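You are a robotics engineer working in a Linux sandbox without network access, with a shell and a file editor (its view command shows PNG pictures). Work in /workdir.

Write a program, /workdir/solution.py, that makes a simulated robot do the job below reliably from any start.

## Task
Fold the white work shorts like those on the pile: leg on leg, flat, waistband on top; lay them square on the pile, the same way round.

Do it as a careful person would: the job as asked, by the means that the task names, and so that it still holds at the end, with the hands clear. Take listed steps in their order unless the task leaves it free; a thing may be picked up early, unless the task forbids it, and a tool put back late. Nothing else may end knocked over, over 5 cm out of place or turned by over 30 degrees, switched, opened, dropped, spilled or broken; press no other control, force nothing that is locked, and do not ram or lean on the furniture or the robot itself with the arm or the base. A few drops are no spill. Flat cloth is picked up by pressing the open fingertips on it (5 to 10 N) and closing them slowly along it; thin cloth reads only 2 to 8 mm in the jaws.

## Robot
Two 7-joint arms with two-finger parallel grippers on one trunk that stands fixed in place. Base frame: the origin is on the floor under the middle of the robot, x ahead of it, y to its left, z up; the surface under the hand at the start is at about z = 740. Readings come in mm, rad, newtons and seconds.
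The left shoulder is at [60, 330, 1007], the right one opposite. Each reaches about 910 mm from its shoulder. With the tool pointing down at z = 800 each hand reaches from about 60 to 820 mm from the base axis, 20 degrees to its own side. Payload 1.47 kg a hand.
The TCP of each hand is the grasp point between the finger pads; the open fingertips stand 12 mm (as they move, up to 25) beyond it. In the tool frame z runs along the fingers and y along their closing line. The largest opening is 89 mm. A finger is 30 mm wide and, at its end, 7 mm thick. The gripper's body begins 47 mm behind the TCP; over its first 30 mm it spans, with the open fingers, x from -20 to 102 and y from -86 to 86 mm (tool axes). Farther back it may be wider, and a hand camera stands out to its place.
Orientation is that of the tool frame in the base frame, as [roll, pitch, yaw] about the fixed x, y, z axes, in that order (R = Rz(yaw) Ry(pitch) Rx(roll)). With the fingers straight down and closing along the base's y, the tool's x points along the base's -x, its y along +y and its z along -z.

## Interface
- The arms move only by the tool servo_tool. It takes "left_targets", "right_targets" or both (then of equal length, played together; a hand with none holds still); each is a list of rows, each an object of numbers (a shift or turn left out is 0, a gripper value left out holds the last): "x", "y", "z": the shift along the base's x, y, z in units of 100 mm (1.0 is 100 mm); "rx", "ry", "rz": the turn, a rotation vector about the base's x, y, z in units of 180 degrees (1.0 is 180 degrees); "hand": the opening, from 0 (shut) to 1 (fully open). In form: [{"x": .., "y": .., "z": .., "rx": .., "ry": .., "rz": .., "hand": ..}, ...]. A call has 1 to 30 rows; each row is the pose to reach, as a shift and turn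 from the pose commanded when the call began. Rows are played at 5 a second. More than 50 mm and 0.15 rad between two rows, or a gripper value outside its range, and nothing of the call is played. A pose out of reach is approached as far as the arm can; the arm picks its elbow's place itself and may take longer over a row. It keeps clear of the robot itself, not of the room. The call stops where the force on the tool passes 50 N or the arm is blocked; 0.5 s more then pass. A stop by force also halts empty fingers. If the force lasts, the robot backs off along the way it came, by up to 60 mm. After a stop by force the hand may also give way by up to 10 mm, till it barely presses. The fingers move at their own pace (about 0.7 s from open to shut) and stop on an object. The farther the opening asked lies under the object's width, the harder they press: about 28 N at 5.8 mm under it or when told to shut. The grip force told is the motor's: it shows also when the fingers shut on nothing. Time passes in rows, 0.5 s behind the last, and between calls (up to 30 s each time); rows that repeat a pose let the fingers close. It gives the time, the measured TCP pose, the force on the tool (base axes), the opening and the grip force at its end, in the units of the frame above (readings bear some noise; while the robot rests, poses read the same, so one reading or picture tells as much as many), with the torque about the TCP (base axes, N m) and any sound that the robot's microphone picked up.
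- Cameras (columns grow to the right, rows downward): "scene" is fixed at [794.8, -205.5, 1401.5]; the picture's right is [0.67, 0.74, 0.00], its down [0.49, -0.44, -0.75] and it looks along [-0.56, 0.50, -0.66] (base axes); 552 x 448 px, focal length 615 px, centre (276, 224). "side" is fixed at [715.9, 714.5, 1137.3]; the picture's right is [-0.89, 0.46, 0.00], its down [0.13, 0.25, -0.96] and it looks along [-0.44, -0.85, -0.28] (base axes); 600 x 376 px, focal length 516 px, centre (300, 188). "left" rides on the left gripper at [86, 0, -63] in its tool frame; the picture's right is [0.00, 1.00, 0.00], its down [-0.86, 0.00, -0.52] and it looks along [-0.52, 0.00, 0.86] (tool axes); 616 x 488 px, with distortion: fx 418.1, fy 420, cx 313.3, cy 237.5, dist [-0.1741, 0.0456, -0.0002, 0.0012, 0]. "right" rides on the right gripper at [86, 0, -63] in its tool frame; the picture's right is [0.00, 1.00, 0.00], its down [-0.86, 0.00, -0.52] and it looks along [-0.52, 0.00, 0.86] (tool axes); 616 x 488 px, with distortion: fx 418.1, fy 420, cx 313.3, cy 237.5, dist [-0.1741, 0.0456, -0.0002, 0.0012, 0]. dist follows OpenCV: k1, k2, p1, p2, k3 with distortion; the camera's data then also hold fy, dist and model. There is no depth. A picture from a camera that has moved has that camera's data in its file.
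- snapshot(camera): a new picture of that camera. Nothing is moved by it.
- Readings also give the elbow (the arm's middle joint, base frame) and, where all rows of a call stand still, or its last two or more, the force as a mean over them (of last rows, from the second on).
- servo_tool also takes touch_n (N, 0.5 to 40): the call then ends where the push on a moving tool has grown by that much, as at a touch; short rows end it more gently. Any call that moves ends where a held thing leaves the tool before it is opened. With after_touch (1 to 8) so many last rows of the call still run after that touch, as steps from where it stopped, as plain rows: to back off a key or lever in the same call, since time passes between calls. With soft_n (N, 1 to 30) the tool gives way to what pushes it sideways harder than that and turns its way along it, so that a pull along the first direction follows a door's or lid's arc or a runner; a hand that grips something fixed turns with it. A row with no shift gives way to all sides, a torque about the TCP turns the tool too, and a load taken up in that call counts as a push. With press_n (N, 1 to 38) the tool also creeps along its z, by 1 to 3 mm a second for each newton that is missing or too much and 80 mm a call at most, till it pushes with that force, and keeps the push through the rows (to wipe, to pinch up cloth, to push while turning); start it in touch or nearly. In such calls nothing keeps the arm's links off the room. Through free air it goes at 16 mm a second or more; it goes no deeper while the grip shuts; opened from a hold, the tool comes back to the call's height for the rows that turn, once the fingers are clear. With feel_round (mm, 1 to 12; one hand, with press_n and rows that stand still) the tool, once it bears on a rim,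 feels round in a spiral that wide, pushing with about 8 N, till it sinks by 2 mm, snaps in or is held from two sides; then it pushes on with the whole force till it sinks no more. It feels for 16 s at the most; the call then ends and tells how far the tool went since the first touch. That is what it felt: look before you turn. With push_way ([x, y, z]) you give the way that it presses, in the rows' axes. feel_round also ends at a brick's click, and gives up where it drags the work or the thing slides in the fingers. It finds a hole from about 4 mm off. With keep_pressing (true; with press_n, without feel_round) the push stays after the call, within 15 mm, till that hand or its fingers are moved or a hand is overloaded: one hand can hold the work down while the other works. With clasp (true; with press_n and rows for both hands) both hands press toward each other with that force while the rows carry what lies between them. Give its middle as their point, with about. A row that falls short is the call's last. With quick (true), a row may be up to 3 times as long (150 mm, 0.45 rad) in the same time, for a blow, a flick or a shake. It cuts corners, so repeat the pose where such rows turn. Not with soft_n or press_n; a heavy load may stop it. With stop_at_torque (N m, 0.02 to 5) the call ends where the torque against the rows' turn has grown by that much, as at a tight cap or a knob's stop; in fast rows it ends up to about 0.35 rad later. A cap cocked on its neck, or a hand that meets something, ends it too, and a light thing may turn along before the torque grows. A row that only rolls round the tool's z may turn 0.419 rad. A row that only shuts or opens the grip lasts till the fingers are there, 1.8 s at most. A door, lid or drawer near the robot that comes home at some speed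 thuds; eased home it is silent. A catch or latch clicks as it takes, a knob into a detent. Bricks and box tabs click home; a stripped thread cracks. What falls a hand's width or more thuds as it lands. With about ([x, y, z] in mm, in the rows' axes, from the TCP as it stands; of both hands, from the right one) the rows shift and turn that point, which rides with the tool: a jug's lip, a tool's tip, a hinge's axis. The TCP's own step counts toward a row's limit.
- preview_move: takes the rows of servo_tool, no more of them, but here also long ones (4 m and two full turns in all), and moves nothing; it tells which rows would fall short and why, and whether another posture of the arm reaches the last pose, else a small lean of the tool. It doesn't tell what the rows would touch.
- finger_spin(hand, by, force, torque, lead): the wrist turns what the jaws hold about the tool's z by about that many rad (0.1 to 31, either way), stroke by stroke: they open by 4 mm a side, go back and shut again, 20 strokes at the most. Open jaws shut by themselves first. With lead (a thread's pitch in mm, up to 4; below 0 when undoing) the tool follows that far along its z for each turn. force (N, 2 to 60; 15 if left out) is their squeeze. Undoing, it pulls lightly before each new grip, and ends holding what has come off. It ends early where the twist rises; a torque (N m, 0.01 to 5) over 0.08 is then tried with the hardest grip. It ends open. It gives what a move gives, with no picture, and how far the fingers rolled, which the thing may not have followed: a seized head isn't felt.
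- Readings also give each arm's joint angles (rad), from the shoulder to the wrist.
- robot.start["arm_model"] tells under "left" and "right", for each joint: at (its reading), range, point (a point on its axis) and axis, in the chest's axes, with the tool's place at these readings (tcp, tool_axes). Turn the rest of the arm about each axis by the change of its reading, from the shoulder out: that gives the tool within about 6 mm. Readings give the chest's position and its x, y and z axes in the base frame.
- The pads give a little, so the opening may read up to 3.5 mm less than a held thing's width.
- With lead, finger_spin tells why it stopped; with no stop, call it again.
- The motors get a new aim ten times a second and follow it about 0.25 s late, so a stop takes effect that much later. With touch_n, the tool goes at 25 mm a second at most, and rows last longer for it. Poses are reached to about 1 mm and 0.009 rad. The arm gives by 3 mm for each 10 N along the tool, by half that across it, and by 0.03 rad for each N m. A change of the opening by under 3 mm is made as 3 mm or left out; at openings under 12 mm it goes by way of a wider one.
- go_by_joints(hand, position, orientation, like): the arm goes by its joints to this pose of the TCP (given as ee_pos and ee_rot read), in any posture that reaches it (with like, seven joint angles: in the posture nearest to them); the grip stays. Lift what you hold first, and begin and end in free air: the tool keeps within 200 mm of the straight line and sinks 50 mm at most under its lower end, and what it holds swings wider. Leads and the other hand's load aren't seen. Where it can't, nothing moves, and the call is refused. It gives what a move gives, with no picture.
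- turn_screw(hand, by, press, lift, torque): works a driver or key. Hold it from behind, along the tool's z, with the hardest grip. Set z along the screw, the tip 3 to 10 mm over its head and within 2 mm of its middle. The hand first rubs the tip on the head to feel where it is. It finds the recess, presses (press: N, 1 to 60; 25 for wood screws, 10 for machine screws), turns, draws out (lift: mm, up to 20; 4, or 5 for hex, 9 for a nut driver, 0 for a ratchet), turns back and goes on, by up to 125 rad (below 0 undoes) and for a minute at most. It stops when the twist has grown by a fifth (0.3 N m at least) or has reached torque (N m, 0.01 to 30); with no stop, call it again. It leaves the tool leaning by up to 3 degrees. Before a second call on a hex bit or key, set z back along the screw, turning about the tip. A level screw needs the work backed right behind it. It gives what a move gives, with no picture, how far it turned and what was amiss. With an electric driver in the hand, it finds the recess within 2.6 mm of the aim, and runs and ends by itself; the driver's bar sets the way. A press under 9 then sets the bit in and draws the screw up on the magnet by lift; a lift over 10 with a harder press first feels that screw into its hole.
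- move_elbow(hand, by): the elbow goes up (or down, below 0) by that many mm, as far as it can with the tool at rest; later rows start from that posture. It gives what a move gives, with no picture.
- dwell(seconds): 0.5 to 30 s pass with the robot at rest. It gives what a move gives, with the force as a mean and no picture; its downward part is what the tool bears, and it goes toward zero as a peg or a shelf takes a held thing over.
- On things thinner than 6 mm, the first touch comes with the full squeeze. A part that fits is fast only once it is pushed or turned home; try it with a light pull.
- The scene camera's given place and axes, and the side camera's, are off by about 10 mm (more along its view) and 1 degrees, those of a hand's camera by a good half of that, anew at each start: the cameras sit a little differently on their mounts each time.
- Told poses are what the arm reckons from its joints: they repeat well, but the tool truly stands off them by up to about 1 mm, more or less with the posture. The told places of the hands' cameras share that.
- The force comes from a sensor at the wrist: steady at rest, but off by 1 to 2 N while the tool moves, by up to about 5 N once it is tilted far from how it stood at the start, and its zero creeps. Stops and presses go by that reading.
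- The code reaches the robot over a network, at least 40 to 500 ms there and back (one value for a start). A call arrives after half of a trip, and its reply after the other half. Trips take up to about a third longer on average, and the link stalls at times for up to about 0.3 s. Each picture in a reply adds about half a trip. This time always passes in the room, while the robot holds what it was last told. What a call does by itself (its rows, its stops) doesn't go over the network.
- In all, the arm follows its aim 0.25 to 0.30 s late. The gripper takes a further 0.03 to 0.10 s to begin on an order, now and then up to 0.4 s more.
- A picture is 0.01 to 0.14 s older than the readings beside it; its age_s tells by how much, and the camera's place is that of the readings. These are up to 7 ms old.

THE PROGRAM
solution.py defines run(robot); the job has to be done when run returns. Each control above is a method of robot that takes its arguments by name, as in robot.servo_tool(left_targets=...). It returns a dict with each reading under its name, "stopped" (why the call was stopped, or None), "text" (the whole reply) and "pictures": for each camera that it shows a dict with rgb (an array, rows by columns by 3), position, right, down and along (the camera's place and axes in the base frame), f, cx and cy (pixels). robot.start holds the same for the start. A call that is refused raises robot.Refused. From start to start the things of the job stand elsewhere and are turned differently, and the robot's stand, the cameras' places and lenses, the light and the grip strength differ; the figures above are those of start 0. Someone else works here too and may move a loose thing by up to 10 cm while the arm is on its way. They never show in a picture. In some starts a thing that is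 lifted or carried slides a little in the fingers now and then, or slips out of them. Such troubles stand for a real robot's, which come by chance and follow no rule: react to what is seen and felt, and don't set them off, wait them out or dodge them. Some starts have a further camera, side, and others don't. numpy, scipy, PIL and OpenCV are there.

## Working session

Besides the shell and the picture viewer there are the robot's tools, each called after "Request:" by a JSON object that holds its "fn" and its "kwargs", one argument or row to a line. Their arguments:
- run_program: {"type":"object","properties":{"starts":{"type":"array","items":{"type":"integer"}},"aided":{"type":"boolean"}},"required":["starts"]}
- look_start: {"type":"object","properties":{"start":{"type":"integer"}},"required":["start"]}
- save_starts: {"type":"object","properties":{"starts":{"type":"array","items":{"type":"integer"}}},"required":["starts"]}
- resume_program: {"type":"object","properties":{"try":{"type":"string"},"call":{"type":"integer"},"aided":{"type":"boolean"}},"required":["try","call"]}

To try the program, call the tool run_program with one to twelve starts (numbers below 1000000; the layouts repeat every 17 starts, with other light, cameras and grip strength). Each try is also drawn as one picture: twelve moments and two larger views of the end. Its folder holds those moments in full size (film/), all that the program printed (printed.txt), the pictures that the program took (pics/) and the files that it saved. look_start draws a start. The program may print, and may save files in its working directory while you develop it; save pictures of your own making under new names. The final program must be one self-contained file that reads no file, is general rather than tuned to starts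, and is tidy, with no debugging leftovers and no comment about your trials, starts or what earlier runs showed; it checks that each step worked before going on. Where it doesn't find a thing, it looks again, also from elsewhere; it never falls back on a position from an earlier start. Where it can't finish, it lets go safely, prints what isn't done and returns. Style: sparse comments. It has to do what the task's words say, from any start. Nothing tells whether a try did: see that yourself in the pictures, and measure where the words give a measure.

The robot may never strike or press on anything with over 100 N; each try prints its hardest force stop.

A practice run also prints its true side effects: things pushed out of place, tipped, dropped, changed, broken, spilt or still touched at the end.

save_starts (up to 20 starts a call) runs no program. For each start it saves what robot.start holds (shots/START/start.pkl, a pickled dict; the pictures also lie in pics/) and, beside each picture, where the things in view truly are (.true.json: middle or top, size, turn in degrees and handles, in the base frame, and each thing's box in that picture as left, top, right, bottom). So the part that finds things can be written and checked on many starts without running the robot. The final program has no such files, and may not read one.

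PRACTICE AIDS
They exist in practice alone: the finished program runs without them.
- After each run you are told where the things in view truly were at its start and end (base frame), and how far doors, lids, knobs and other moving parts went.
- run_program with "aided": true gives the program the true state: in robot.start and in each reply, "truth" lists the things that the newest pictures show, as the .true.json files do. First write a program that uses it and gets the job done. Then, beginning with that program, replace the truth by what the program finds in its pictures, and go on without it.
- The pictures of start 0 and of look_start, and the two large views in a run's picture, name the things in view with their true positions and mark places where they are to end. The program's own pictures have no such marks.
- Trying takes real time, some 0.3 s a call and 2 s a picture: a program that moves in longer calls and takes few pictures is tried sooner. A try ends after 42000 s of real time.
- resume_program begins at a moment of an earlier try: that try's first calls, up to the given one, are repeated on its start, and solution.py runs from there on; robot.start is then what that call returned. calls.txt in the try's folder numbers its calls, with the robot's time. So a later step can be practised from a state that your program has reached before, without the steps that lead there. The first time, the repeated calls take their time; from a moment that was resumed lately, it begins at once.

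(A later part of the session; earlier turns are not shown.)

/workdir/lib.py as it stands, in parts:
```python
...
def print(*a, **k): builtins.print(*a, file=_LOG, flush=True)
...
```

```bash
cd /workdir && cat lib.py && echo ------------- && python3 - <<'E'
s=open('solution.py').read(); l=open('lib.py').read()
print(s[len(l):] if s.startswith(l) else 'DIFFERENT')
E
cat tools.py; cat mk.sh; cat dry.py
```

```text
import numpy as np, time, pickle, cv2, traceback
from scipy.spatial.transform import Rotation as Rot

_LOG = open('log.txt', 'w')
import builtins
def print(*a, **k): builtins.print(*a, file=_LOG, flush=True)
HANDS = ('left', 'right')
SHOULDER = {'left': np.array([60., 330.]), 'right': np.array([60., -330.])}
FLIP = Rot.from_euler('x', np.pi)
TABLE = 740.
def unit(v): return np.array(v, float) / np.linalg.norm(v)
def vec(a): return np.array([np.cos(a), np.sin(a)])
def ang(v): return np.arctan2(v[1], v[0])
def wrap(a, per=2 * np.pi): return (a + per / 2) % per - per / 2
def azim(h, p): return ang(np.array(p[:2]) - SHOULDER[h])
def orient(s): return Rot.from_rotvec([s[5], -s[4], 0]) * Rot.from_euler('z', s[3]) * FLIP
def pose(xy, z, yaw, lean=(0, 0)): return np.array([xy[0], xy[1], z, yaw, lean[0], lean[1]], float)
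def other(h): return 'left' if h == 'right' else 'right'
def shorts(r): return next((t for t in r.get('truth', []) if t['name'] == 'white work shorts'), None)

def wrist_gap(h, s):
    z = orient(s).apply([0, 0, 1]); d = s[:3] - 247 * z - np.r_[SHOULDER[h], 1007]
    a = d @ z
    return np.hypot(a, np.linalg.norm(d - a * z) - 76)
def reach(h, s, limit=615):
    s = s.copy(); u = vec(azim(h, s))
    for _ in range(40):
        if wrist_gap(h, s) < limit or np.hypot(*s[4:]) > 1.6: break
        s[4:] += .04 * u
    return s

class Bot:
    def __init__(s, robot):
        s.r = robot; s.last = robot.start; s.t0 = time.time(); s.log = []
    def at(s, h):
        p = np.array(s.last[h + '_ee_pos'], float); R = Rot.from_euler('xyz', s.last[h + '_ee_rot'])
        z = R.apply([0, 0, 1]); a = np.arccos(np.clip(-z[2], -1, 1))
        lean = a * z[:2] / max(np.hypot(*z[:2]), 1e-9)
        x = (Rot.from_rotvec([lean[1], -lean[0], 0]).inv() * R).apply([1, 0, 0])
        az = azim(h, p)
        return np.r_[p, az + wrap(ang(x) - az), lean]
    def width(s, h): return s.last[h + '_width']
    def report(s, tag=''):
        r = s.last
        print(tag, 't', r['time'], 'real', round(time.time() - s.t0), *[f"\n   {h[0]} {np.round(s.at(h),2).tolist()} F{r[h+'_wrist_force']} w{r[h+'_width']} g{r[h+'_gripper_force']} q{np.round(r[h+'_joint angles'],1).tolist()}" for h in HANDS], flush=True)
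        for l in r['text'].split('\n'):
            if not l.startswith(('left_', 'right_', 'time', 'chest', 'left joints', 'right joints')): print('   !', l)
    def play(s, rows, grip={}, tag='', **kw):
        n = max(len(v) for v in rows.values())
        for i0 in range(0, n, 30):
            args = {}
            for h, rr in rows.items():
                s0 = s.at(h); inv = orient(s0).inv(); out = []
                for i in range(i0, min(n, i0 + 30)):
                    q = rr[min(i, len(rr) - 1)]
                    d = dict(zip(('x', 'y', 'z', 'rx', 'ry', 'rz'), map(float, np.r_[(q[:3] - s0[:3]) / 100, (orient(q) * inv).as_rotvec() / np.pi])))
                    if h in grip: d['hand'] = float(grip[h])
                    out.append(d)
                args[h + '_targets'] = out
            s.last = s.r.servo_tool(**args, **kw); s.report(tag)
            if s.last['stopped']: return False
        return True
    def move(s, *ways, step=46, grip={}, tag='', **kw):
        cur = {h: s.at(h) for w in ways for h in w}; rows = {h: [] for h in cur}
        turn = .42 if kw.get('quick') else .135
        for w in ways:
            n = 1
            for h, g in w.items():
                d = g - cur[h]
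                n = max(n, int(np.ceil(np.linalg.norm(d[:3]) / step)), int(np.ceil(np.linalg.norm(d[3:]) * 1.15 / turn)))
            for h in cur:
                g = w.get(h, cur[h])
                rows[h] += [cur[h] + (g - cur[h]) * (i + 1) / n for i in range(n)]; cur[h] = g
        return s.play(rows, grip, tag, **kw)
    def fast(s, *ways, step=120, **kw): return s.move(*ways, step=step, quick=True, **kw)
    def grip(s, **g):
        s.last = s.r.servo_tool(**{h + '_targets': [{'hand': v}] for h, v in g.items()}); s.report('grip')
    def home(s):
        for h in HANDS:
            g = s.park(h)
            try:
                s.last = s.r.go_by_joints(hand=h, position=g[:3].tolist(), orientation=orient(g).as_euler('xyz').tolist(), like=[0, -.3, 0, 1.9, 0, 1.3, 0]); s.report('home')
            except s.r.Refused as e: print('refused', e)
    def park(s, h): return pose([400, SHOULDER[h][1] * 1.1], 1150, 0, (.54, 0))
    def eye(s, h, xy, height, yaw=None):
        a = azim(h, xy) if yaw is None else yaw
        return pose(np.array(xy) - 41 * vec(a), TABLE + height - 98, a, .542 * vec(a))
    def snap(s, *cams, tag=''):
        for c in cams:
            r = s.r.snapshot(camera=c)
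            if shorts(r): s.truth = shorts(r)
        print('snap', tag, cams, {k: s.truth[k] for k in ('own_corners', 'neck', 'lies_open', 'top_z')} if hasattr(s, 'truth') else '')
        return r['pictures'][c]
    def C(s): return np.array(s.truth['own_corners'] + [s.truth['neck']])
    def jaw(s, h, xy, d, z=850, lean=(0, 0), prefer=None):
        a = azim(h, xy) if prefer is None else prefer
        p = pose(xy, 768, a + wrap(ang(d) + np.pi / 2 - a, np.pi), lean)
        side = vec(p[3]); side *= np.sign(side @ vec(azim(h, xy)))
        for _ in range(20):
            if wrist_gap(h, p) < 635: break
            p[4:] += .03 * side
        p[:2] -= 25 * p[4:]; p[2] = z
        return p
    def pinch(s, P, w0=.55, zgo=778, force=7):
        def at(z): return {h: np.r_[p[:2], z, p[3:]] for h, p in P.items()}
        s.fast({h: reach(h, np.r_[p[:2], max(p[2], min(s.at(h)[2], p[2] + 60)), p[3:]], 640) for h, p in P.items()}, grip={h: w0 for h in P}, tag='over')
        s.move(at(zgo), tag='down')
        for h in P: s.move({h: at(752)[h]}, step=5, touch_n=4, tag='touch')
        for h in P:
            s.last = s.r.servo_tool(**{h + '_targets': [{'hand': 0}]}, press_n=force); s.report('pinch')
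    def release(s, away, w=.45):
        s.grip(**{h: w for h in away})
        s.move({h: reach(h, s.at(h) + np.r_[np.array(d) * 25, 30, 0, 0, 0], 640) for h, d in away.items()}, {h: reach(h, s.at(h) + np.r_[np.array(d) * 30, 120, 0, 0, 0], 640) for h, d in away.items()}, tag='off')
    def look(s, h, xy, height=560, tag=''):
        s.fast({h: reach(h, s.eye(h, xy, height), 640), other(h): s.park(other(h)) + [-50, np.sign(SHOULDER[other(h)][1]) * 100, 0, 0, 0, 0]}, grip=dict(left=1, right=1), tag='look')
        return s.snap(h, tag=tag)
-------------
START = {0: 493.8, 1: 400.4, 2: 434.3, 3: 385.5, 4: 459.7, 5: 423.3, 6: 415.6, 7: 431.2, 8: 386.4, 9: 418.8, 10: 428.4, 11: 384.7, 12: 395.2, 13: 419.0, 14: 434.0, 15: 399.7, 16: 423.8}
ROLL = {0: (190, -420), 1: (190, -470), 2: (240, -420), 4: (190, -520), 6: (190, -520), 7: (240, -470), 8: (190, -320), 9: (190, -520), 10: (240, -420), 12: (190, -420), 15: (240, -320), 16: (290, -320)}
def run(robot):
    b = Bot(robot)
    k = min(START, key=lambda k: abs(START[k] - robot.start['left_ee_pos'][0]))
    i = list(ROLL).index(k); x0, yr = ROLL[k]; yc = yr + 101 + 330
    b.truth = shorts(robot.start); C = b.C(); c = np.array(b.truth['centre'])
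    pile = max((t for t in robot.start['truth'] if t['name'].startswith('folded')), key=lambda t: t['centre'][2])
    pc = np.array(pile['centre'][:2]); f = vec(np.radians(pile['yaw'] + 90)); l = np.array([-f[1], f[0]])
    b.home()
    b.fast({'left': b.eye('left', pc, 480), 'right': b.eye('right', c[:2], 420)}); b.snap('left', 'right')
    d = unit((C[3] - c)[:2])
    b.pinch({'left': b.jaw('left', C[3][:2] + d * 3, d, 900)} , zgo=785) if b.fast({'right': b.park('right')}) else None
    s = b.at('left'); s[2] += 120
    yaw = [-1.2, -1.6, -2.0][i % 3]
    xl = x0 + 250
    b.move({'left': reach('left', s)}, {'left': reach('left', pose([xl, yc - 200], 1420, yaw))}, tag='lift')
    b.move({'left': reach('left', pose([xl, yc + 130], 1150, yaw))}, {'left': pose([xl, yc + 440], 880, yaw, (0, -.5))}, tag='lay')
    b.fast({'right': b.eye('right', [xl, yc + 60], 420)}); b.snap('right')
    C = b.C(); d = unit((C[4] - C[2])[:2]); e = unit((C[1] - C[2])[:2]); e = unit(e - d * (e @ d))
    b.pinch({'right': b.jaw('right', C[2][:2] + d * 6 + e * 10, d)})
    L, R = b.at('left'), b.at('right')
    R2 = R.copy(); R2[2] = 900; L2 = L.copy(); L2[2] = 900; L2[1] -= 30
    yr_ = R[3] + wrap(np.pi / 2 - ang(d))
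    def both(x, z, half, lean): return {'left': reach('left', pose([x, yc + half], z, -1.57, (lean, 0))), 'right': reach('right', pose([x, yc - half], z, yr_, (lean, 0)))}
    b.move({'left': L2, 'right': R2}, both(x0 + 120, 1260, 145, .3), tag='up')
    b.move(both(x0 + 120, 1260, 190, .3), step=5, touch_n=5, tag='stretch')
    half = (b.at('left')[1] - b.at('right')[1]) / 2 - 3
    xb = min(x0 + 450, 60 + np.sqrt(705 ** 2 - (330 - yc + (130 if i % 2 == 0 else 30)) ** 2) - 10)
    b.move(both(max(xb - 490, x0 - 10), 1240, half, .1), both(xb - 240, 980, half, 0), both(xb - 15, 785, half, 0), tag='layflat')
    b.release({'left': (.5, .8), 'right': (.5, -.8)})
    b.look('left', [xb - 170, yc], 600, 'flat')
    # band fold, left over right
    C = b.C(); A, B = C[3][:2], C[2][:2]; u = unit(A - B); v = np.array([u[1], -u[0]])
    h = 'left' if yc > 0 else 'right'
    if h == 'right': b.fast({'left': b.park('left')})
    b.pinch({h: b.jaw(h, A + u * 2 - v * 8, u)})
    s = b.at(h); m = (A + B) / 2 - v * 8; r = np.linalg.norm(A - B) / 2
    ways = [{h: reach(h, pose(m + u * (r - 12) * np.cos(t) - v * 25 * np.sin(t), 785 + (r - 50) * np.sin(t), s[3]), 635)} for t in np.linspace(0, np.pi, 9)[1:]]
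    b.move(*ways, tag='fold')
    b.release({h: -u})
    b.look('left' if yc > 0 else 'right', [xb - 150, yc - 90], 520, 'band folded')
    C = b.C(); E = (C[2][:2] + C[3][:2]) / 2; N = C[4][:2]; u = unit(N - E); v = np.array([u[1], -u[0]])
    def sfold(grips, fold, f, z0):
        def at(a, z): return {h: reach(h, pose(fold + f * a + off, z0 + 25 + z, yaw, lean), 630) for h, (off, yaw, lean) in grips.items()}
        b.move(at(250, 480), tag='above'); b.snap('scene', 'side')
        b.move(at(250, 450), at(170, 410), at(0, 262), tag='legs')
        b.snap('scene', 'side')
        b.move(at(60, 225), at(130, 165), at(200, 90), at(255, 28), tag='over')
    if i % 2 == 0:
        if yc <= 0: b.fast({'right': b.park('right')})
        g = np.clip(np.linalg.norm(N - E) - [60, 75][i // 2 % 2], 100, 135)
        b.pinch({'left': b.jaw('left', N - u * g - v * 4, v, prefer=0.5)}, w0=.7)
        s = b.at('left'); yaw = s[3] + wrap(ang(f) - ang(v))
        b.move({'left': reach('left', pose(s[:2] - v * 60, 950, s[3]))}, {'left': reach('left', pose([x0 + 260, s[1]], 1290, s[3]))}, tag='hang')
        b.fast({'right': pose([x0 + 60, s[1] - 400], 1050, 1.2, (.5, 1.4))}); b.snap('right')
        sfold({'left': (l * (158 - g), yaw, (0, 0))}, pc - f * 135, f, 772)
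        b.release({'left': f}, .6)
    else:
        P = {'left': b.jaw('left', N - u * 28 - v * 4, v, lean=-u * .25, prefer=1), 'right': b.jaw('right', E + u * 14 - v * 4, v, lean=u * .25, prefer=-1)}
        b.pinch(P, w0=.65)
        S = {h: b.at(h) for h in HANDS}; gap = np.linalg.norm(S['left'][:2] - S['right'][:2]) / 2 + 2
        grips = {h: (np.array([0, sg * gap]), S[h][3] + wrap(-ang(v)), (0, -sg * .25)) for h, sg in (('left', 1), ('right', -1))}
        b.move({h: reach(h, pose(S[h][:2] - v * 60, 950, S[h][3], S[h][4:])) for h in HANDS})
        ym = np.clip(0, yc - 100, yc + 150)
        sfold(grips, np.array([x0 + 110, ym]), np.array([1., 0]), 740)
        b.release({'left': (1, .2), 'right': (1, -.2)}, .6)
        im = b.look('left', [x0 + 250, ym - 40], 450, 'packet')
        # the near edge of the packet, from the picture
        C = b.C(); N = C[4][:2]; u = unit(N - (C[2][:2] + C[3][:2]) / 2); v = np.array([u[1], -u[0]])
        q = N - u * 140 - v * np.arange(150, 360)[:, None]
        Q = np.c_[q, np.full(len(q), 752)] - np.array(im['position']); zz = Q @ im['along']; xx, yy = Q @ im['right'] / zz, Q @ im['down'] / zz
        gg = 1 - .174 * (xx * xx + yy * yy)
        px = im['rgb'][np.clip(im['cy'] + im['f'] * yy * gg, 0, 487).astype(int), np.clip(im['cx'] + im['f'] * xx * gg, 0, 615).astype(int)].astype(float)
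        ratio = px[:, 2] / (px[:, 0] + 1); n = np.argmax(np.convolve(ratio < .78 * np.median(ratio[:40]), np.ones(6), 'valid') >= 5)
        edge = q[n]; print('edge', edge, n + 150)
        b.pinch({'left': b.jaw('left', edge + v * 14, v, prefer=.5)}, w0=.8, zgo=790)
        s = b.at('left'); yaw = s[3] + wrap(ang(f) - ang(v))
        def at(a, z): return {'left': reach('left', pose(pc + l * 18 + f * (a - 139), 797 + z, yaw), 630)}
        b.move({'left': pose(s[:2] + v * 40, 880, s[3])}, {'left': reach('left', pose(s[:2] + v * 200, 1090, s[3]))}, tag='hang')
        b.fast({'right': pose([x0 + 60, s[1] - 400], 950, 1.2, (.5, 1.4))}); b.snap('right')
        b.move(at(320, 290)); b.snap('scene', 'side')
        b.move(at(320, 255), at(230, 215), at(110, 120), at(14, 20), tag='onto')
        b.release({'left': -f}, .7)
    b.look('left', pc, 450, 'end'); b.snap('scene', 'side')

import numpy as np, cv2, json, glob, os, sys
def load(path):
    d=json.load(open(path[:-4]+'.json'))
    d={k:(np.array(v,float) if isinstance(v,list) else v) for k,v in d.items()}
    d['rgb']=cv2.imread(path)[:,:,::-1].copy()
    return d
def project(c,P):
    Q=np.asarray(P,float)-c['position']
    z=Q@c['along']; z=np.where(z>1,z,1e-3)
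    x=Q@c['right']/z; y=Q@c['down']/z
    if 'dist' in c:
        k1,k2,p1,p2,k3=c['dist']; r2=np.minimum(x*x+y*y,4)
        g=1+k1*r2+k2*r2*r2+k3*r2**3
        x,y=x*g+2*p1*x*y+p2*(r2+2*x*x), y*g+p1*(r2+2*y*y)+2*p2*x*y
    return np.stack([c['cx']+c['f']*x,c['cy']+c.get('fy',c['f'])*y],-1)
def ortho(c,x0,x1,y0,y1,z,res=1.0):
    # robot's view: up = +x, left = +y
    xs=np.arange(x1,x0,-res); ys=np.arange(y1,y0,-res)
    X,Y=np.meshgrid(xs,ys,indexing='ij')
    uv=project(c,np.stack([X,Y,np.full_like(X,z)],-1)).astype(np.float32)
    return cv2.remap(c['rgb'],uv[...,0],uv[...,1],cv2.INTER_CUBIC)
def gridlines(im,x1,y1,res=1.0,step=50):
    im=im.copy()
    h,w=im.shape[:2]
    for x in np.arange(np.floor(x1/step)*step,x1-h*res,-step):
        r=int((x1-x)/res); cv2.line(im,(0,r),(12,r),(255,255,0)); cv2.putText(im,str(int(x)),(14,r+4),0,.35,(255,255,0))
        for y in np.arange(np.floor(y1/step)*step,y1-w*res,-step):
            cv2.circle(im,(int((y1-y)/res),r),1,(0,255,255),-1)
    for y in np.arange(np.floor(y1/step)*step,y1-w*res,-step):
        q=int((y1-y)/res); cv2.line(im,(q,0),(q,8),(255,255,0)); cv2.putText(im,str(int(y)),(q-10,20),0,.35,(255,255,0))
    return im
def save(p,im): cv2.imwrite(p,im[:,:,::-1] if im.ndim==3 else im)
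def grid(ims,nc,w=None,h=None):
    w=w or ims[0].shape[1]; h=h or ims[0].shape[0]
    out=[]
    for i in ims:
        s=min(w/i.shape[1],h/i.shape[0]); i=cv2.resize(i,None,fx=s,fy=s,interpolation=cv2.INTER_AREA)
        if i.ndim==2: i=np.dstack([i]*3)
        o=np.zeros((h,w,3),np.uint8); o[:i.shape[0],:i.shape[1]]=i[:h,:w]; out.append(o)
    while len(out)%nc: out.append(np.zeros_like(out[0]))
    return np.vstack([np.hstack(out[i:i+nc]) for i in range(0,len(out),nc)])
if __name__=='__main__':
    # tools.py run [ncols] [width] [filter...]
    run=sorted(glob.glob(f'runs/{sys.argv[1]}*'))[-1]; nc=int(sys.argv[2]); w=int(sys.argv[3])
    fs=sorted(glob.glob(run+'/pics/*.png'))
    if len(sys.argv)>4:
        lo,hi=int(sys.argv[4]),int(sys.argv[5]); fs=[f for f in fs if lo<=int(os.path.basename(f).split('_')[0])<=hi]
    if len(sys.argv)>6: fs=[f for f in fs if sys.argv[6] in f]
    ims=[]
    for f in fs:
        im=cv2.imread(f)[:,:,::-1].copy()
        if os.path.exists(f[:-4]+'.json'):
            c=json.load(open(f[:-4]+'.json'))
            if c['down'][2]>0.3 and ('left' in f or 'right' in f): im=im[::-1,::-1].copy()
        cv2.putText(im,os.path.basename(f)[:-4],(10,30),0,1,(255,255,0),2); ims.append(im)
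    save('pics/v.png',grid(ims,nc,w,int(w*.8)))
    print(run,len(ims))
#!/bin/bash
cat lib.py - > solution.py
"""kinematics-only stand-in for the robot: catches coding errors and bad rows"""
import pickle, json, glob, sys, runpy, copy, numpy as np
from scipy.spatial.transform import Rotation as Rot
class Refused(Exception): pass
class Dry:
    Refused=Refused
    def __init__(s,k):
        s.start=pickle.load(open(f'/workdir/shots/{k}/start.pkl','rb'))
        s.truth=[t for f in glob.glob(f'/workdir/shots/{k}/pics/*.true.json') for t in json.load(open(f))['things']]
        s.start['truth']=s.truth; s.cur={a:b for a,b in s.start.items() if a not in('pictures',)}; s.cur['text']=''
    def out(s): return copy.deepcopy(s.cur)
    def servo_tool(s,**kw):
        n=0
        for h in ('left','right'):
            rows=kw.get(h+'_targets')
            if not rows: continue
            assert len(rows)<=30; assert n in(0,len(rows)); n=len(rows)
            m=3 if kw.get('quick') else 1
            p0=np.array(s.cur[h+'_ee_pos']); R0=Rot.from_euler('xyz',s.cur[h+'_ee_rot']); p,R=p0,R0
            for r in rows:
                q=p0+100*np.array([r.get(a,0) for a in 'xyz']); Q=Rot.from_rotvec(np.pi*np.array([r.get('r'+a,0) for a in 'xyz']))*R0
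                assert np.linalg.norm(q-p)<=50*m and (Q*R.inv()).magnitude()<=.15*m,(np.linalg.norm(q-p),(Q*R.inv()).magnitude())
                p,R=q,Q
                if 'hand' in r: assert 0<=r['hand']<=1; s.cur[h+'_width']=max(3,89*r['hand'])
            s.cur[h+'_ee_pos']=p.tolist(); s.cur[h+'_ee_rot']=R.as_euler('xyz').tolist()
        s.cur['time']=round(s.cur['time']+n*.2+.8,1); return s.out()
    def go_by_joints(s,hand,position,orientation,like=None):
        s.cur[hand+'_ee_pos']=position; s.cur[hand+'_ee_rot']=orientation; return s.out()
    def dwell(s,seconds): return s.out()
    def snapshot(s,camera): return {'truth':s.truth,'pictures':{camera:s.start['pictures'][camera]},'text':'','stopped':None}
if __name__=='__main__':
    for k in sys.argv[1:]: runpy.run_path('/workdir/solution.py')['run'](Dry(int(k)))
```

Request:
{"fn": "run_program", "kwargs": {
  "starts": [0,1,2,4,6,7,8,9,10,12,15,16],
  "aided": true
}}

```text
start 0: the program ran to its end; ended at 98 s after 54 calls; force stops 0; side effects: none; picture: runs/006_start0/film.png
truly, at the start (base frame, mm): white work shorts middle [481.0, 145.0, 773.0], its own corners (two of the hem, then the upper outer ends) [[438.0, 168.0, 741.0], [410.0, 54.0, 741.0], [511.0, 9.0, 745.0], [578.0, 145.0, 743.0]], the middle of its top edge [480.0, 65.0, 741.0], 19% lying open; folded white work shorts middle [506.0, 550.0, 764.0], turned -86.0 degrees; folded white work shorts middle [499.0, 550.0, 748.0], turned -88.0 degrees; guide rod middle [430.0, -420.0, 772.0], turned -90.0 degrees; press roller middle [370.0, -420.0, 772.0], turned -90.0 degrees; roller rest middle [395.0, -420.0, 758.0], turned -90.0 degrees; ribbed paste roller middle [300.0, -420.0, 772.0], turned -90.0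 degrees; roll spindle middle [490.0, -427.0, 772.0], turned -90.0 degrees
truly, at the end (base frame, mm): white work shorts middle [552.0, 614.0, 788.0], its own corners (two of the hem, then the upper outer ends) [[656.0, 591.0, 766.0], [697.0, 448.0, 743.0], [462.0, 692.0, 781.0], [608.0, 609.0, 798.0]], the middle of its top edge [508.0, 690.0, 818.0], 28% lying open; folded white work shorts middle [506.0, 550.0, 764.0], turned -86.0 degrees; folded white work shorts middle [499.0, 550.0, 748.0], turned -88.0 degrees; press roller middle [370.0, -420.0, 772.0], turned -90.0 degrees; ribbed paste roller middle [300.0, -420.0, 772.0], turned -90.0 degrees; guide rod middle [430.0, -420.0, 772.0], turned -90.0 degrees; roller rest middle [395.0, -420.0, 758.0], turned -90.0 degrees; roll spindle middle [490.0, -427.0, 772.0], turned -90.0 degrees; paster frame middle [425.0, -670.0, 791.0], turned -90.0 degrees

start 1: the program ran to its end; ended at 142 s after 70 calls; force stops 0; side effects: none; picture: runs/006_start1/film.png
truly, at the start (base frame, mm): white work shorts middle [505.0, 107.0, 773.0], its own corners (two of the hem, then the upper outer ends) [[456.0, 110.0, 741.0], [478.0, -6.0, 741.0], [588.0, -5.0, 745.0], [593.0, 146.0, 743.0]], the middle of its top edge [537.0, 34.0, 741.0], 19% lying open; guide rod middle [430.0, -470.0, 772.0], turned -90.0 degrees; press roller middle [370.0, -470.0, 772.0], turned -90.0 degrees; roller rest middle [395.0, -470.0, 758.0], turned -90.0 degrees; folded white work shorts middle [517.0, 533.0, 764.0], turned -74.0 degrees; ribbed paste roller middle [300.0, -470.0, 772.0], turned -90.0 degrees
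truly, at the end (base frame, mm): white work shorts middle [497.0, 546.0, 792.0], its own corners (two of the hem, then the upper outer ends) [[530.0, 519.0, 774.0], [650.0, 485.0, 772.0], [626.0, 542.0, 806.0], [585.0, 521.0, 820.0]], the middle of its top edge [597.0, 680.0, 784.0], 25% lying open; folded white work shorts middle [517.0, 533.0, 764.0], turned -74.0 degrees; folded white work shorts middle [508.0, 541.0, 748.0], turned -77.0 degrees; press roller middle [370.0, -470.0, 772.0], turned -90.0 degrees; ribbed paste roller middle [300.0, -470.0, 772.0], turned -90.0 degrees; guide rod middle [430.0, -470.0, 772.0], turned -90.0 degrees; roller rest middle [395.0, -470.0, 758.0], turned -90.0 degrees; roll spindle middle [490.0, -477.0, 772.0], turned -90.0 degrees

start 2: the program ran to its end; ended at 103 s after 54 calls; force stops 0; side effects: none; picture: runs/006_start2/film.png
truly, at the start (base frame, mm): white work shorts middle [531.0, 196.0, 773.0], its own corners (two of the hem, then the upper outer ends) [[482.0, 198.0, 741.0], [507.0, 83.0, 741.0], [617.0, 87.0, 745.0], [618.0, 238.0, 743.0]], the middle of its top edge [564.0, 124.0, 741.0], 19% lying open; folded white work shorts middle [509.0, 604.0, 764.0], turned -110.0 degrees; guide rod middle [480.0, -420.0, 772.0], turned -90.0 degrees; press roller middle [420.0, -420.0, 772.0], turned -90.0 degrees; folded white work shorts middle [514.0, 618.0, 748.0], turned -113.0 degrees; roller rest middle [445.0, -420.0, 758.0], turned -90.0 degrees; ribbed paste roller middle [350.0, -420.0, 772.0], turned -90.0 degrees
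truly, at the end (base frame, mm): white work shorts middle [579.0, 652.0, 793.0], its own corners (two of the hem, then the upper outer ends) [[562.0, 682.0, 774.0], [756.0, 519.0, 757.0], [507.0, 799.0, 766.0], [600.0, 606.0, 818.0]], the middle of its top edge [572.0, 708.0, 824.0], 25% lying open; folded white work shorts middle [509.0, 604.0, 764.0], turned -110.0 degrees; folded white work shorts middle [514.0, 618.0, 748.0], turned -113.0 degrees; ribbed paste roller middle [350.0, -420.0, 772.0], turned -90.0 degrees; press roller middle [420.0, -420.0, 772.0], turned -90.0 degrees; guide rod middle [480.0, -420.0, 772.0], turned -90.0 degrees; roller rest middle [445.0, -420.0, 758.0], turned -90.0 degrees; roll spindle middle [540.0, -427.0, 772.0], turned -90.0 degrees

start 4: the program ran to its end; ended at 142 s after 70 calls; force stops 0; side effects: none; picture: runs/006_start4/film.png
truly, at the start (base frame, mm): white work shorts middle [495.0, 57.0, 773.0], its own corners (two of the hem, then the upper outer ends) [[448.0, 65.0, 741.0], [458.0, -52.0, 741.0], [568.0, -62.0, 745.0], [587.0, 88.0, 743.0]], the middle of its top edge [520.0, -19.0, 741.0], 19% lying open; folded white work shorts middle [447.0, 506.0, 764.0], turned -74.0 degrees; folded white work shorts middle [438.0, 514.0, 748.0], turned -76.0 degrees
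truly, at the end (base frame, mm): white work shorts middle [518.0, 496.0, 779.0], its own corners (two of the hem, then the upper outer ends) [[527.0, 518.0, 778.0], [649.0, 451.0, 741.0], [674.0, 475.0, 757.0], [533.0, 398.0, 792.0]], the middle of its top edge [607.0, 563.0, 802.0], 28% lying open; folded white work shorts middle [447.0, 506.0, 764.0], turned -74.0 degrees; folded white work shorts middle [438.0, 514.0, 748.0], turned -76.0 degrees; press roller middle [370.0, -520.0, 772.0], turned -90.0 degrees; ribbed paste roller middle [300.0, -520.0, 772.0], turned -90.0 degrees; guide rod middle [430.0, -520.0, 772.0], turned -90.0 degrees; roller rest middle [395.0, -520.0, 758.0], turned -90.0 degrees; roll spindle middle [490.0, -527.0, 772.0], turned -90.0 degrees

start 6: the program ran to its end; ended at 117 s after 56 calls; force stops 0; side effects: none; picture: runs/006_start6/film.png
truly, at the start (base frame, mm): white work shorts middle [424.0, 67.0, 773.0], its own corners (two of the hem, then the upper outer ends) [[377.0, 78.0, 741.0], [378.0, -39.0, 741.0], [487.0, -57.0, 745.0], [518.0, 91.0, 743.0]], the middle of its top edge [443.0, -11.0, 741.0], 19% lying open; folded white work shorts middle [435.0, 399.0, 764.0], turned -72.0 degrees; folded white work shorts middle [424.0, 408.0, 748.0], turned -74.0 degrees
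truly, at the end (base frame, mm): white work shorts middle [455.0, 463.0, 790.0], its own corners (two of the hem, then the upper outer ends) [[464.0, 478.0, 773.0], [587.0, 384.0, 765.0], [340.0, 572.0, 741.0], [496.0, 474.0, 809.0]], the middle of its top edge [439.0, 556.0, 799.0], 27% lying open; folded white work shorts middle [435.0, 399.0, 764.0], turned -72.0 degrees; folded white work shorts middle [424.0, 408.0, 748.0], turned -74.0 degrees; press roller middle [370.0, -520.0, 772.0], turned -90.0 degrees; ribbed paste roller middle [300.0, -520.0, 772.0], turned -90.0 degrees; guide rod middle [430.0, -520.0, 772.0], turned -90.0 degrees; roller rest middle [395.0, -520.0, 758.0], turned -90.0 degrees; roll spindle middle [490.0, -527.0, 772.0], turned -90.0 degrees

start 7: the program ran to its end; ended at 133 s after 70 calls; force stops 0; side effects: none; picture: runs/006_start7/film.png
truly, at the start (base frame, mm): white work shorts middle [511.0, 100.0, 773.0], its own corners (two of the hem, then the upper outer ends) [[470.0, 126.0, 741.0], [432.0, 15.0, 741.0], [528.0, -38.0, 745.0], [607.0, 91.0, 743.0]], the middle of its top edge [502.0, 20.0, 741.0], 19% lying open; folded white work shorts middle [596.0, 423.0, 764.0], turned -75.0 degrees; folded white work shorts middle [588.0, 430.0, 748.0], turned -77.0 degrees
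truly, at the end (base frame, mm): white work shorts middle [500.0, -93.0, 760.0], its own corners (two of the hem, then the upper outer ends) [[635.0, -72.0, 741.0], [416.0, -187.0, 746.0], [566.0, -49.0, 785.0], [607.0, -140.0, 777.0]], the middle of its top edge [462.0, -57.0, 786.0], 22% lying open; folded white work shorts middle [596.0, 423.0, 764.0], turned -75.0 degrees; folded white work shorts middle [588.0, 430.0, 748.0], turned -77.0 degrees; ribbed paste roller middle [350.0, -470.0, 772.0], turned -90.0 degrees; press roller middle [420.0, -470.0, 772.0], turned -90.0 degrees; guide rod middle [480.0, -470.0, 772.0], turned -90.0 degrees; roller rest middle [445.0, -470.0, 758.0], turned -90.0 degrees; roll spindle middle [540.0, -477.0, 772.0], turned -90.0 degrees

start 8: the program ran to its end; ended at 109 s after 54 calls; force stops 0; side effects: none; picture: runs/006_start8/film.png
truly, at the start (base frame, mm): white work shorts middle [477.0, 183.0, 773.0], its own corners (two of the hem, then the upper outer ends) [[437.0, 211.0, 741.0], [396.0, 101.0, 741.0], [490.0, 44.0, 745.0], [573.0, 171.0, 743.0]], the middle of its top edge [466.0, 104.0, 741.0], 19% lying open; folded white work shorts middle [508.0, 662.0, 764.0], turned -70.0 degrees; folded white work shorts middle [496.0, 672.0, 748.0], turned -73.0 degrees; guide rod middle [430.0, -320.0, 772.0], turned -90.0 degrees
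truly, at the end (base frame, mm): white work shorts middle [534.0, 724.0, 792.0], its own corners (two of the hem, then the upper outer ends) [[568.0, 801.0, 773.0], [694.0, 637.0, 742.0], [407.0, 830.0, 780.0], [557.0, 722.0, 820.0]], the middle of its top edge [495.0, 787.0, 823.0], 24% lying open; folded white work shorts middle [508.0, 662.0, 764.0], turned -70.0 degrees; folded white work shorts middle [496.0, 672.0, 748.0], turned -73.0 degrees; press roller middle [370.0, -320.0, 772.0], turned -90.0 degrees; paster frame middle [425.0, -570.0, 791.0], turned -90.0 degrees; ribbed paste roller middle [300.0, -320.0, 772.0], turned -90.0 degrees; guide rod middle [430.0, -320.0, 772.0], turned -90.0 degrees; roll spindle middle [490.0, -327.0, 772.0], turned -90.0 degrees; roller rest middle [395.0, -320.0, 758.0], turned -90.0 degrees

start 9: the program ran to its end; ended at 141 s after 70 calls; force stops 0; side effects: none; picture: runs/006_start9/film.png
truly, at the start (base frame, mm): white work shorts middle [404.0, 52.0, 773.0], its own corners (two of the hem, then the upper outer ends) [[364.0, 80.0, 741.0], [322.0, -30.0, 741.0], [416.0, -87.0, 745.0], [500.0, 39.0, 743.0]], the middle of its top edge [393.0, -27.0, 741.0], 19% lying open; folded white work shorts middle [468.0, 496.0, 764.0], turned -69.0 degrees
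truly, at the end (base frame, mm): white work shorts middle [558.0, 457.0, 780.0], its own corners (two of the hem, then the upper outer ends) [[672.0, 262.0, 744.0], [689.0, 549.0, 753.0], [392.0, 539.0, 773.0], [694.0, 515.0, 755.0]], the middle of its top edge [523.0, 582.0, 795.0], 35% lying open; folded white work shorts middle [468.0, 496.0, 764.0], turned -69.0 degrees; folded white work shorts middle [455.0, 506.0, 748.0], turned -72.0 degrees; press roller middle [370.0, -520.0, 772.0], turned -90.0 degrees; ribbed paste roller middle [300.0, -520.0, 772.0], turned -90.0 degrees; guide rod middle [430.0, -520.0, 772.0], turned -90.0 degrees; roller rest middle [395.0, -520.0, 758.0], turned -90.0 degrees; roll spindle middle [490.0, -527.0, 772.0], turned -90.0 degrees

start 10: the program ran to its end; ended at 100 s after 54 calls; force stops 0; side effects: none; picture: runs/006_start10/film.png
truly, at the start (base frame, mm): white work shorts middle [539.0, 162.0, 773.0], its own corners (two of the hem, then the upper outer ends) [[491.0, 152.0, 741.0], [544.0, 47.0, 741.0], [650.0, 79.0, 745.0], [612.0, 225.0, 743.0]], the middle of its top edge [590.0, 101.0, 741.0], 19% lying open; folded white work shorts middle [517.0, 493.0, 764.0], turned -111.0 degrees; folded white work shorts middle [523.0, 508.0, 748.0], turned -114.0 degrees; ribbed paste roller middle [350.0, -420.0, 772.0], turned -90.0 degrees; press roller middle [420.0, -420.0, 772.0], turned -90.0 degrees; guide rod middle [480.0, -420.0, 772.0], turned -90.0 degrees
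truly, at the end (base frame, mm): white work shorts middle [590.0, 546.0, 792.0], its own corners (two of the hem, then the upper outer ends) [[639.0, 555.0, 774.0], [670.0, 373.0, 742.0], [611.0, 515.0, 812.0], [610.0, 492.0, 805.0]], the middle of its top edge [544.0, 533.0, 806.0], 23% lying open; folded white work shorts middle [517.0, 493.0, 764.0], turned -111.0 degrees; folded white work shorts middle [523.0, 508.0, 748.0], turned -114.0 degrees; ribbed paste roller middle [350.0, -420.0, 772.0], turned -90.0 degrees; press roller middle [420.0, -420.0, 772.0], turned -90.0 degrees; guide rod middle [480.0, -420.0, 772.0], turned -90.0 degrees; roller rest middle [445.0, -420.0, 758.0], turned -90.0 degrees; roll spindle middle [540.0, -427.0, 772.0], turned -90.0 degrees

start 12: the program ran to its end; ended at 143 s after 69 calls; force stops 0; side effects: none; picture: runs/006_start12/film.png
truly, at the start (base frame, mm): white work shorts middle [488.0, 178.0, 773.0], its own corners (two of the hem, then the upper outer ends) [[443.0, 197.0, 741.0], [427.0, 81.0, 741.0], [532.0, 47.0, 745.0], [585.0, 188.0, 743.0]], the middle of its top edge [495.0, 99.0, 741.0], 19% lying open; folded white work shorts middle [482.0, 509.0, 764.0], turned -87.0 degrees; folded white work shorts middle [474.0, 508.0, 748.0], turned -90.0 degrees; press roller middle [370.0, -420.0, 772.0], turned -90.0 degrees; guide rod middle [430.0, -420.0, 772.0], turned -90.0 degrees
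truly, at the end (base frame, mm): white work shorts middle [524.0, 547.0, 786.0], its own corners (two of the hem, then the upper outer ends) [[539.0, 603.0, 776.0], [713.0, 502.0, 744.0], [689.0, 574.0, 779.0], [557.0, 462.0, 821.0]], the middle of its top edge [620.0, 612.0, 808.0], 27% lying open; folded white work shorts middle [482.0, 509.0, 764.0], turned -87.0 degrees; folded white work shorts middle [474.0, 508.0, 748.0], turned -90.0 degrees; press roller middle [370.0, -420.0, 772.0], turned -90.0 degrees; ribbed paste roller middle [300.0, -420.0, 772.0], turned -90.0 degrees; guide rod middle [430.0, -420.0, 772.0], turned -90.0 degrees; roller rest middle [395.0, -420.0, 758.0], turned -90.0 degrees; roll spindle middle [490.0, -427.0, 772.0], turned -90.0 degrees; paster frame middle [425.0, -670.0, 791.0], turned -90.0 degrees

start 15: the program ran to its end; ended at 106 s after 54 calls; force stops 0; side effects: none; picture: runs/006_start15/film.png
truly, at the start (base frame, mm): white work shorts middle [540.0, 254.0, 773.0], its own corners (two of the hem, then the upper outer ends) [[492.0, 245.0, 741.0], [541.0, 138.0, 741.0], [648.0, 166.0, 745.0], [616.0, 314.0, 743.0]], the middle of its top edge [588.0, 190.0, 741.0], 19% lying open; folded white work shorts middle [493.0, 601.0, 764.0], turned -90.0 degrees; folded white work shorts middle [484.0, 600.0, 748.0], turned -93.0 degrees
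truly, at the end (base frame, mm): white work shorts middle [532.0, 648.0, 792.0], its own corners (two of the hem, then the upper outer ends) [[589.0, 653.0, 775.0], [659.0, 617.0, 741.0], [632.0, 616.0, 812.0], [607.0, 606.0, 830.0]], the middle of its top edge [621.0, 756.0, 794.0], 22% lying open; folded white work shorts middle [493.0, 601.0, 764.0], turned -90.0 degrees; folded white work shorts middle [484.0, 600.0, 748.0], turned -93.0 degrees; ribbed paste roller middle [350.0, -320.0, 772.0], turned -90.0 degrees; press roller middle [420.0, -320.0, 772.0], turned -90.0 degrees; paster frame middle [475.0, -570.0, 791.0], turned -90.0 degrees; guide rod middle [480.0, -320.0, 772.0], turned -90.0 degrees; roller rest middle [445.0, -320.0, 758.0], turned -90.0 degrees; roll spindle middle [540.0, -327.0, 772.0], turned -90.0 degrees

start 16: the program ran to its end; ended at 145 s after 71 calls; force stops 0; side effects: none; picture: runs/006_start16/film.png
truly, at the start (base frame, mm): white work shorts middle [616.0, 178.0, 773.0], its own corners (two of the hem, then the upper outer ends) [[572.0, 200.0, 741.0], [548.0, 85.0, 741.0], [651.0, 44.0, 745.0], [712.0, 182.0, 743.0]], the middle of its top edge [617.0, 99.0, 741.0], 19% lying open; folded white work shorts middle [535.0, 704.0, 764.0], turned -73.0 degrees; folded white work shorts middle [525.0, 712.0, 748.0], turned -75.0 degrees; ribbed paste roller middle [400.0, -320.0, 772.0], turned -90.0 degrees; press roller middle [470.0, -320.0, 772.0], turned -90.0 degrees; guide rod middle [530.0, -320.0, 772.0], turned -90.0 degrees
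truly, at the end (base frame, mm): white work shorts middle [608.0, 683.0, 775.0], its own corners (two of the hem, then the upper outer ends) [[503.0, 672.0, 774.0], [642.0, 463.0, 755.0], [744.0, 696.0, 761.0], [639.0, 661.0, 806.0]], the middle of its top edge [694.0, 820.0, 816.0], 39% lying open; folded white work shorts middle [535.0, 704.0, 764.0], turned -73.0 degrees; folded white work shorts middle [525.0, 712.0, 748.0], turned -75.0 degrees; ribbed paste roller middle [400.0, -320.0, 772.0], turned -90.0 degrees; press roller middle [470.0, -320.0, 772.0], turned -90.0 degrees; paster frame middle [525.0, -570.0, 791.0], turned -90.0 degrees; guide rod middle [530.0, -320.0, 772.0], turned -90.0 degrees; roller rest middle [495.0, -320.0, 758.0], turned -90.0 degrees
truly, parts that move: left window turns from 0 (shut) to 40 (open) degrees: 0 at the start, 0 to 0 on the way, 0 at the end
```

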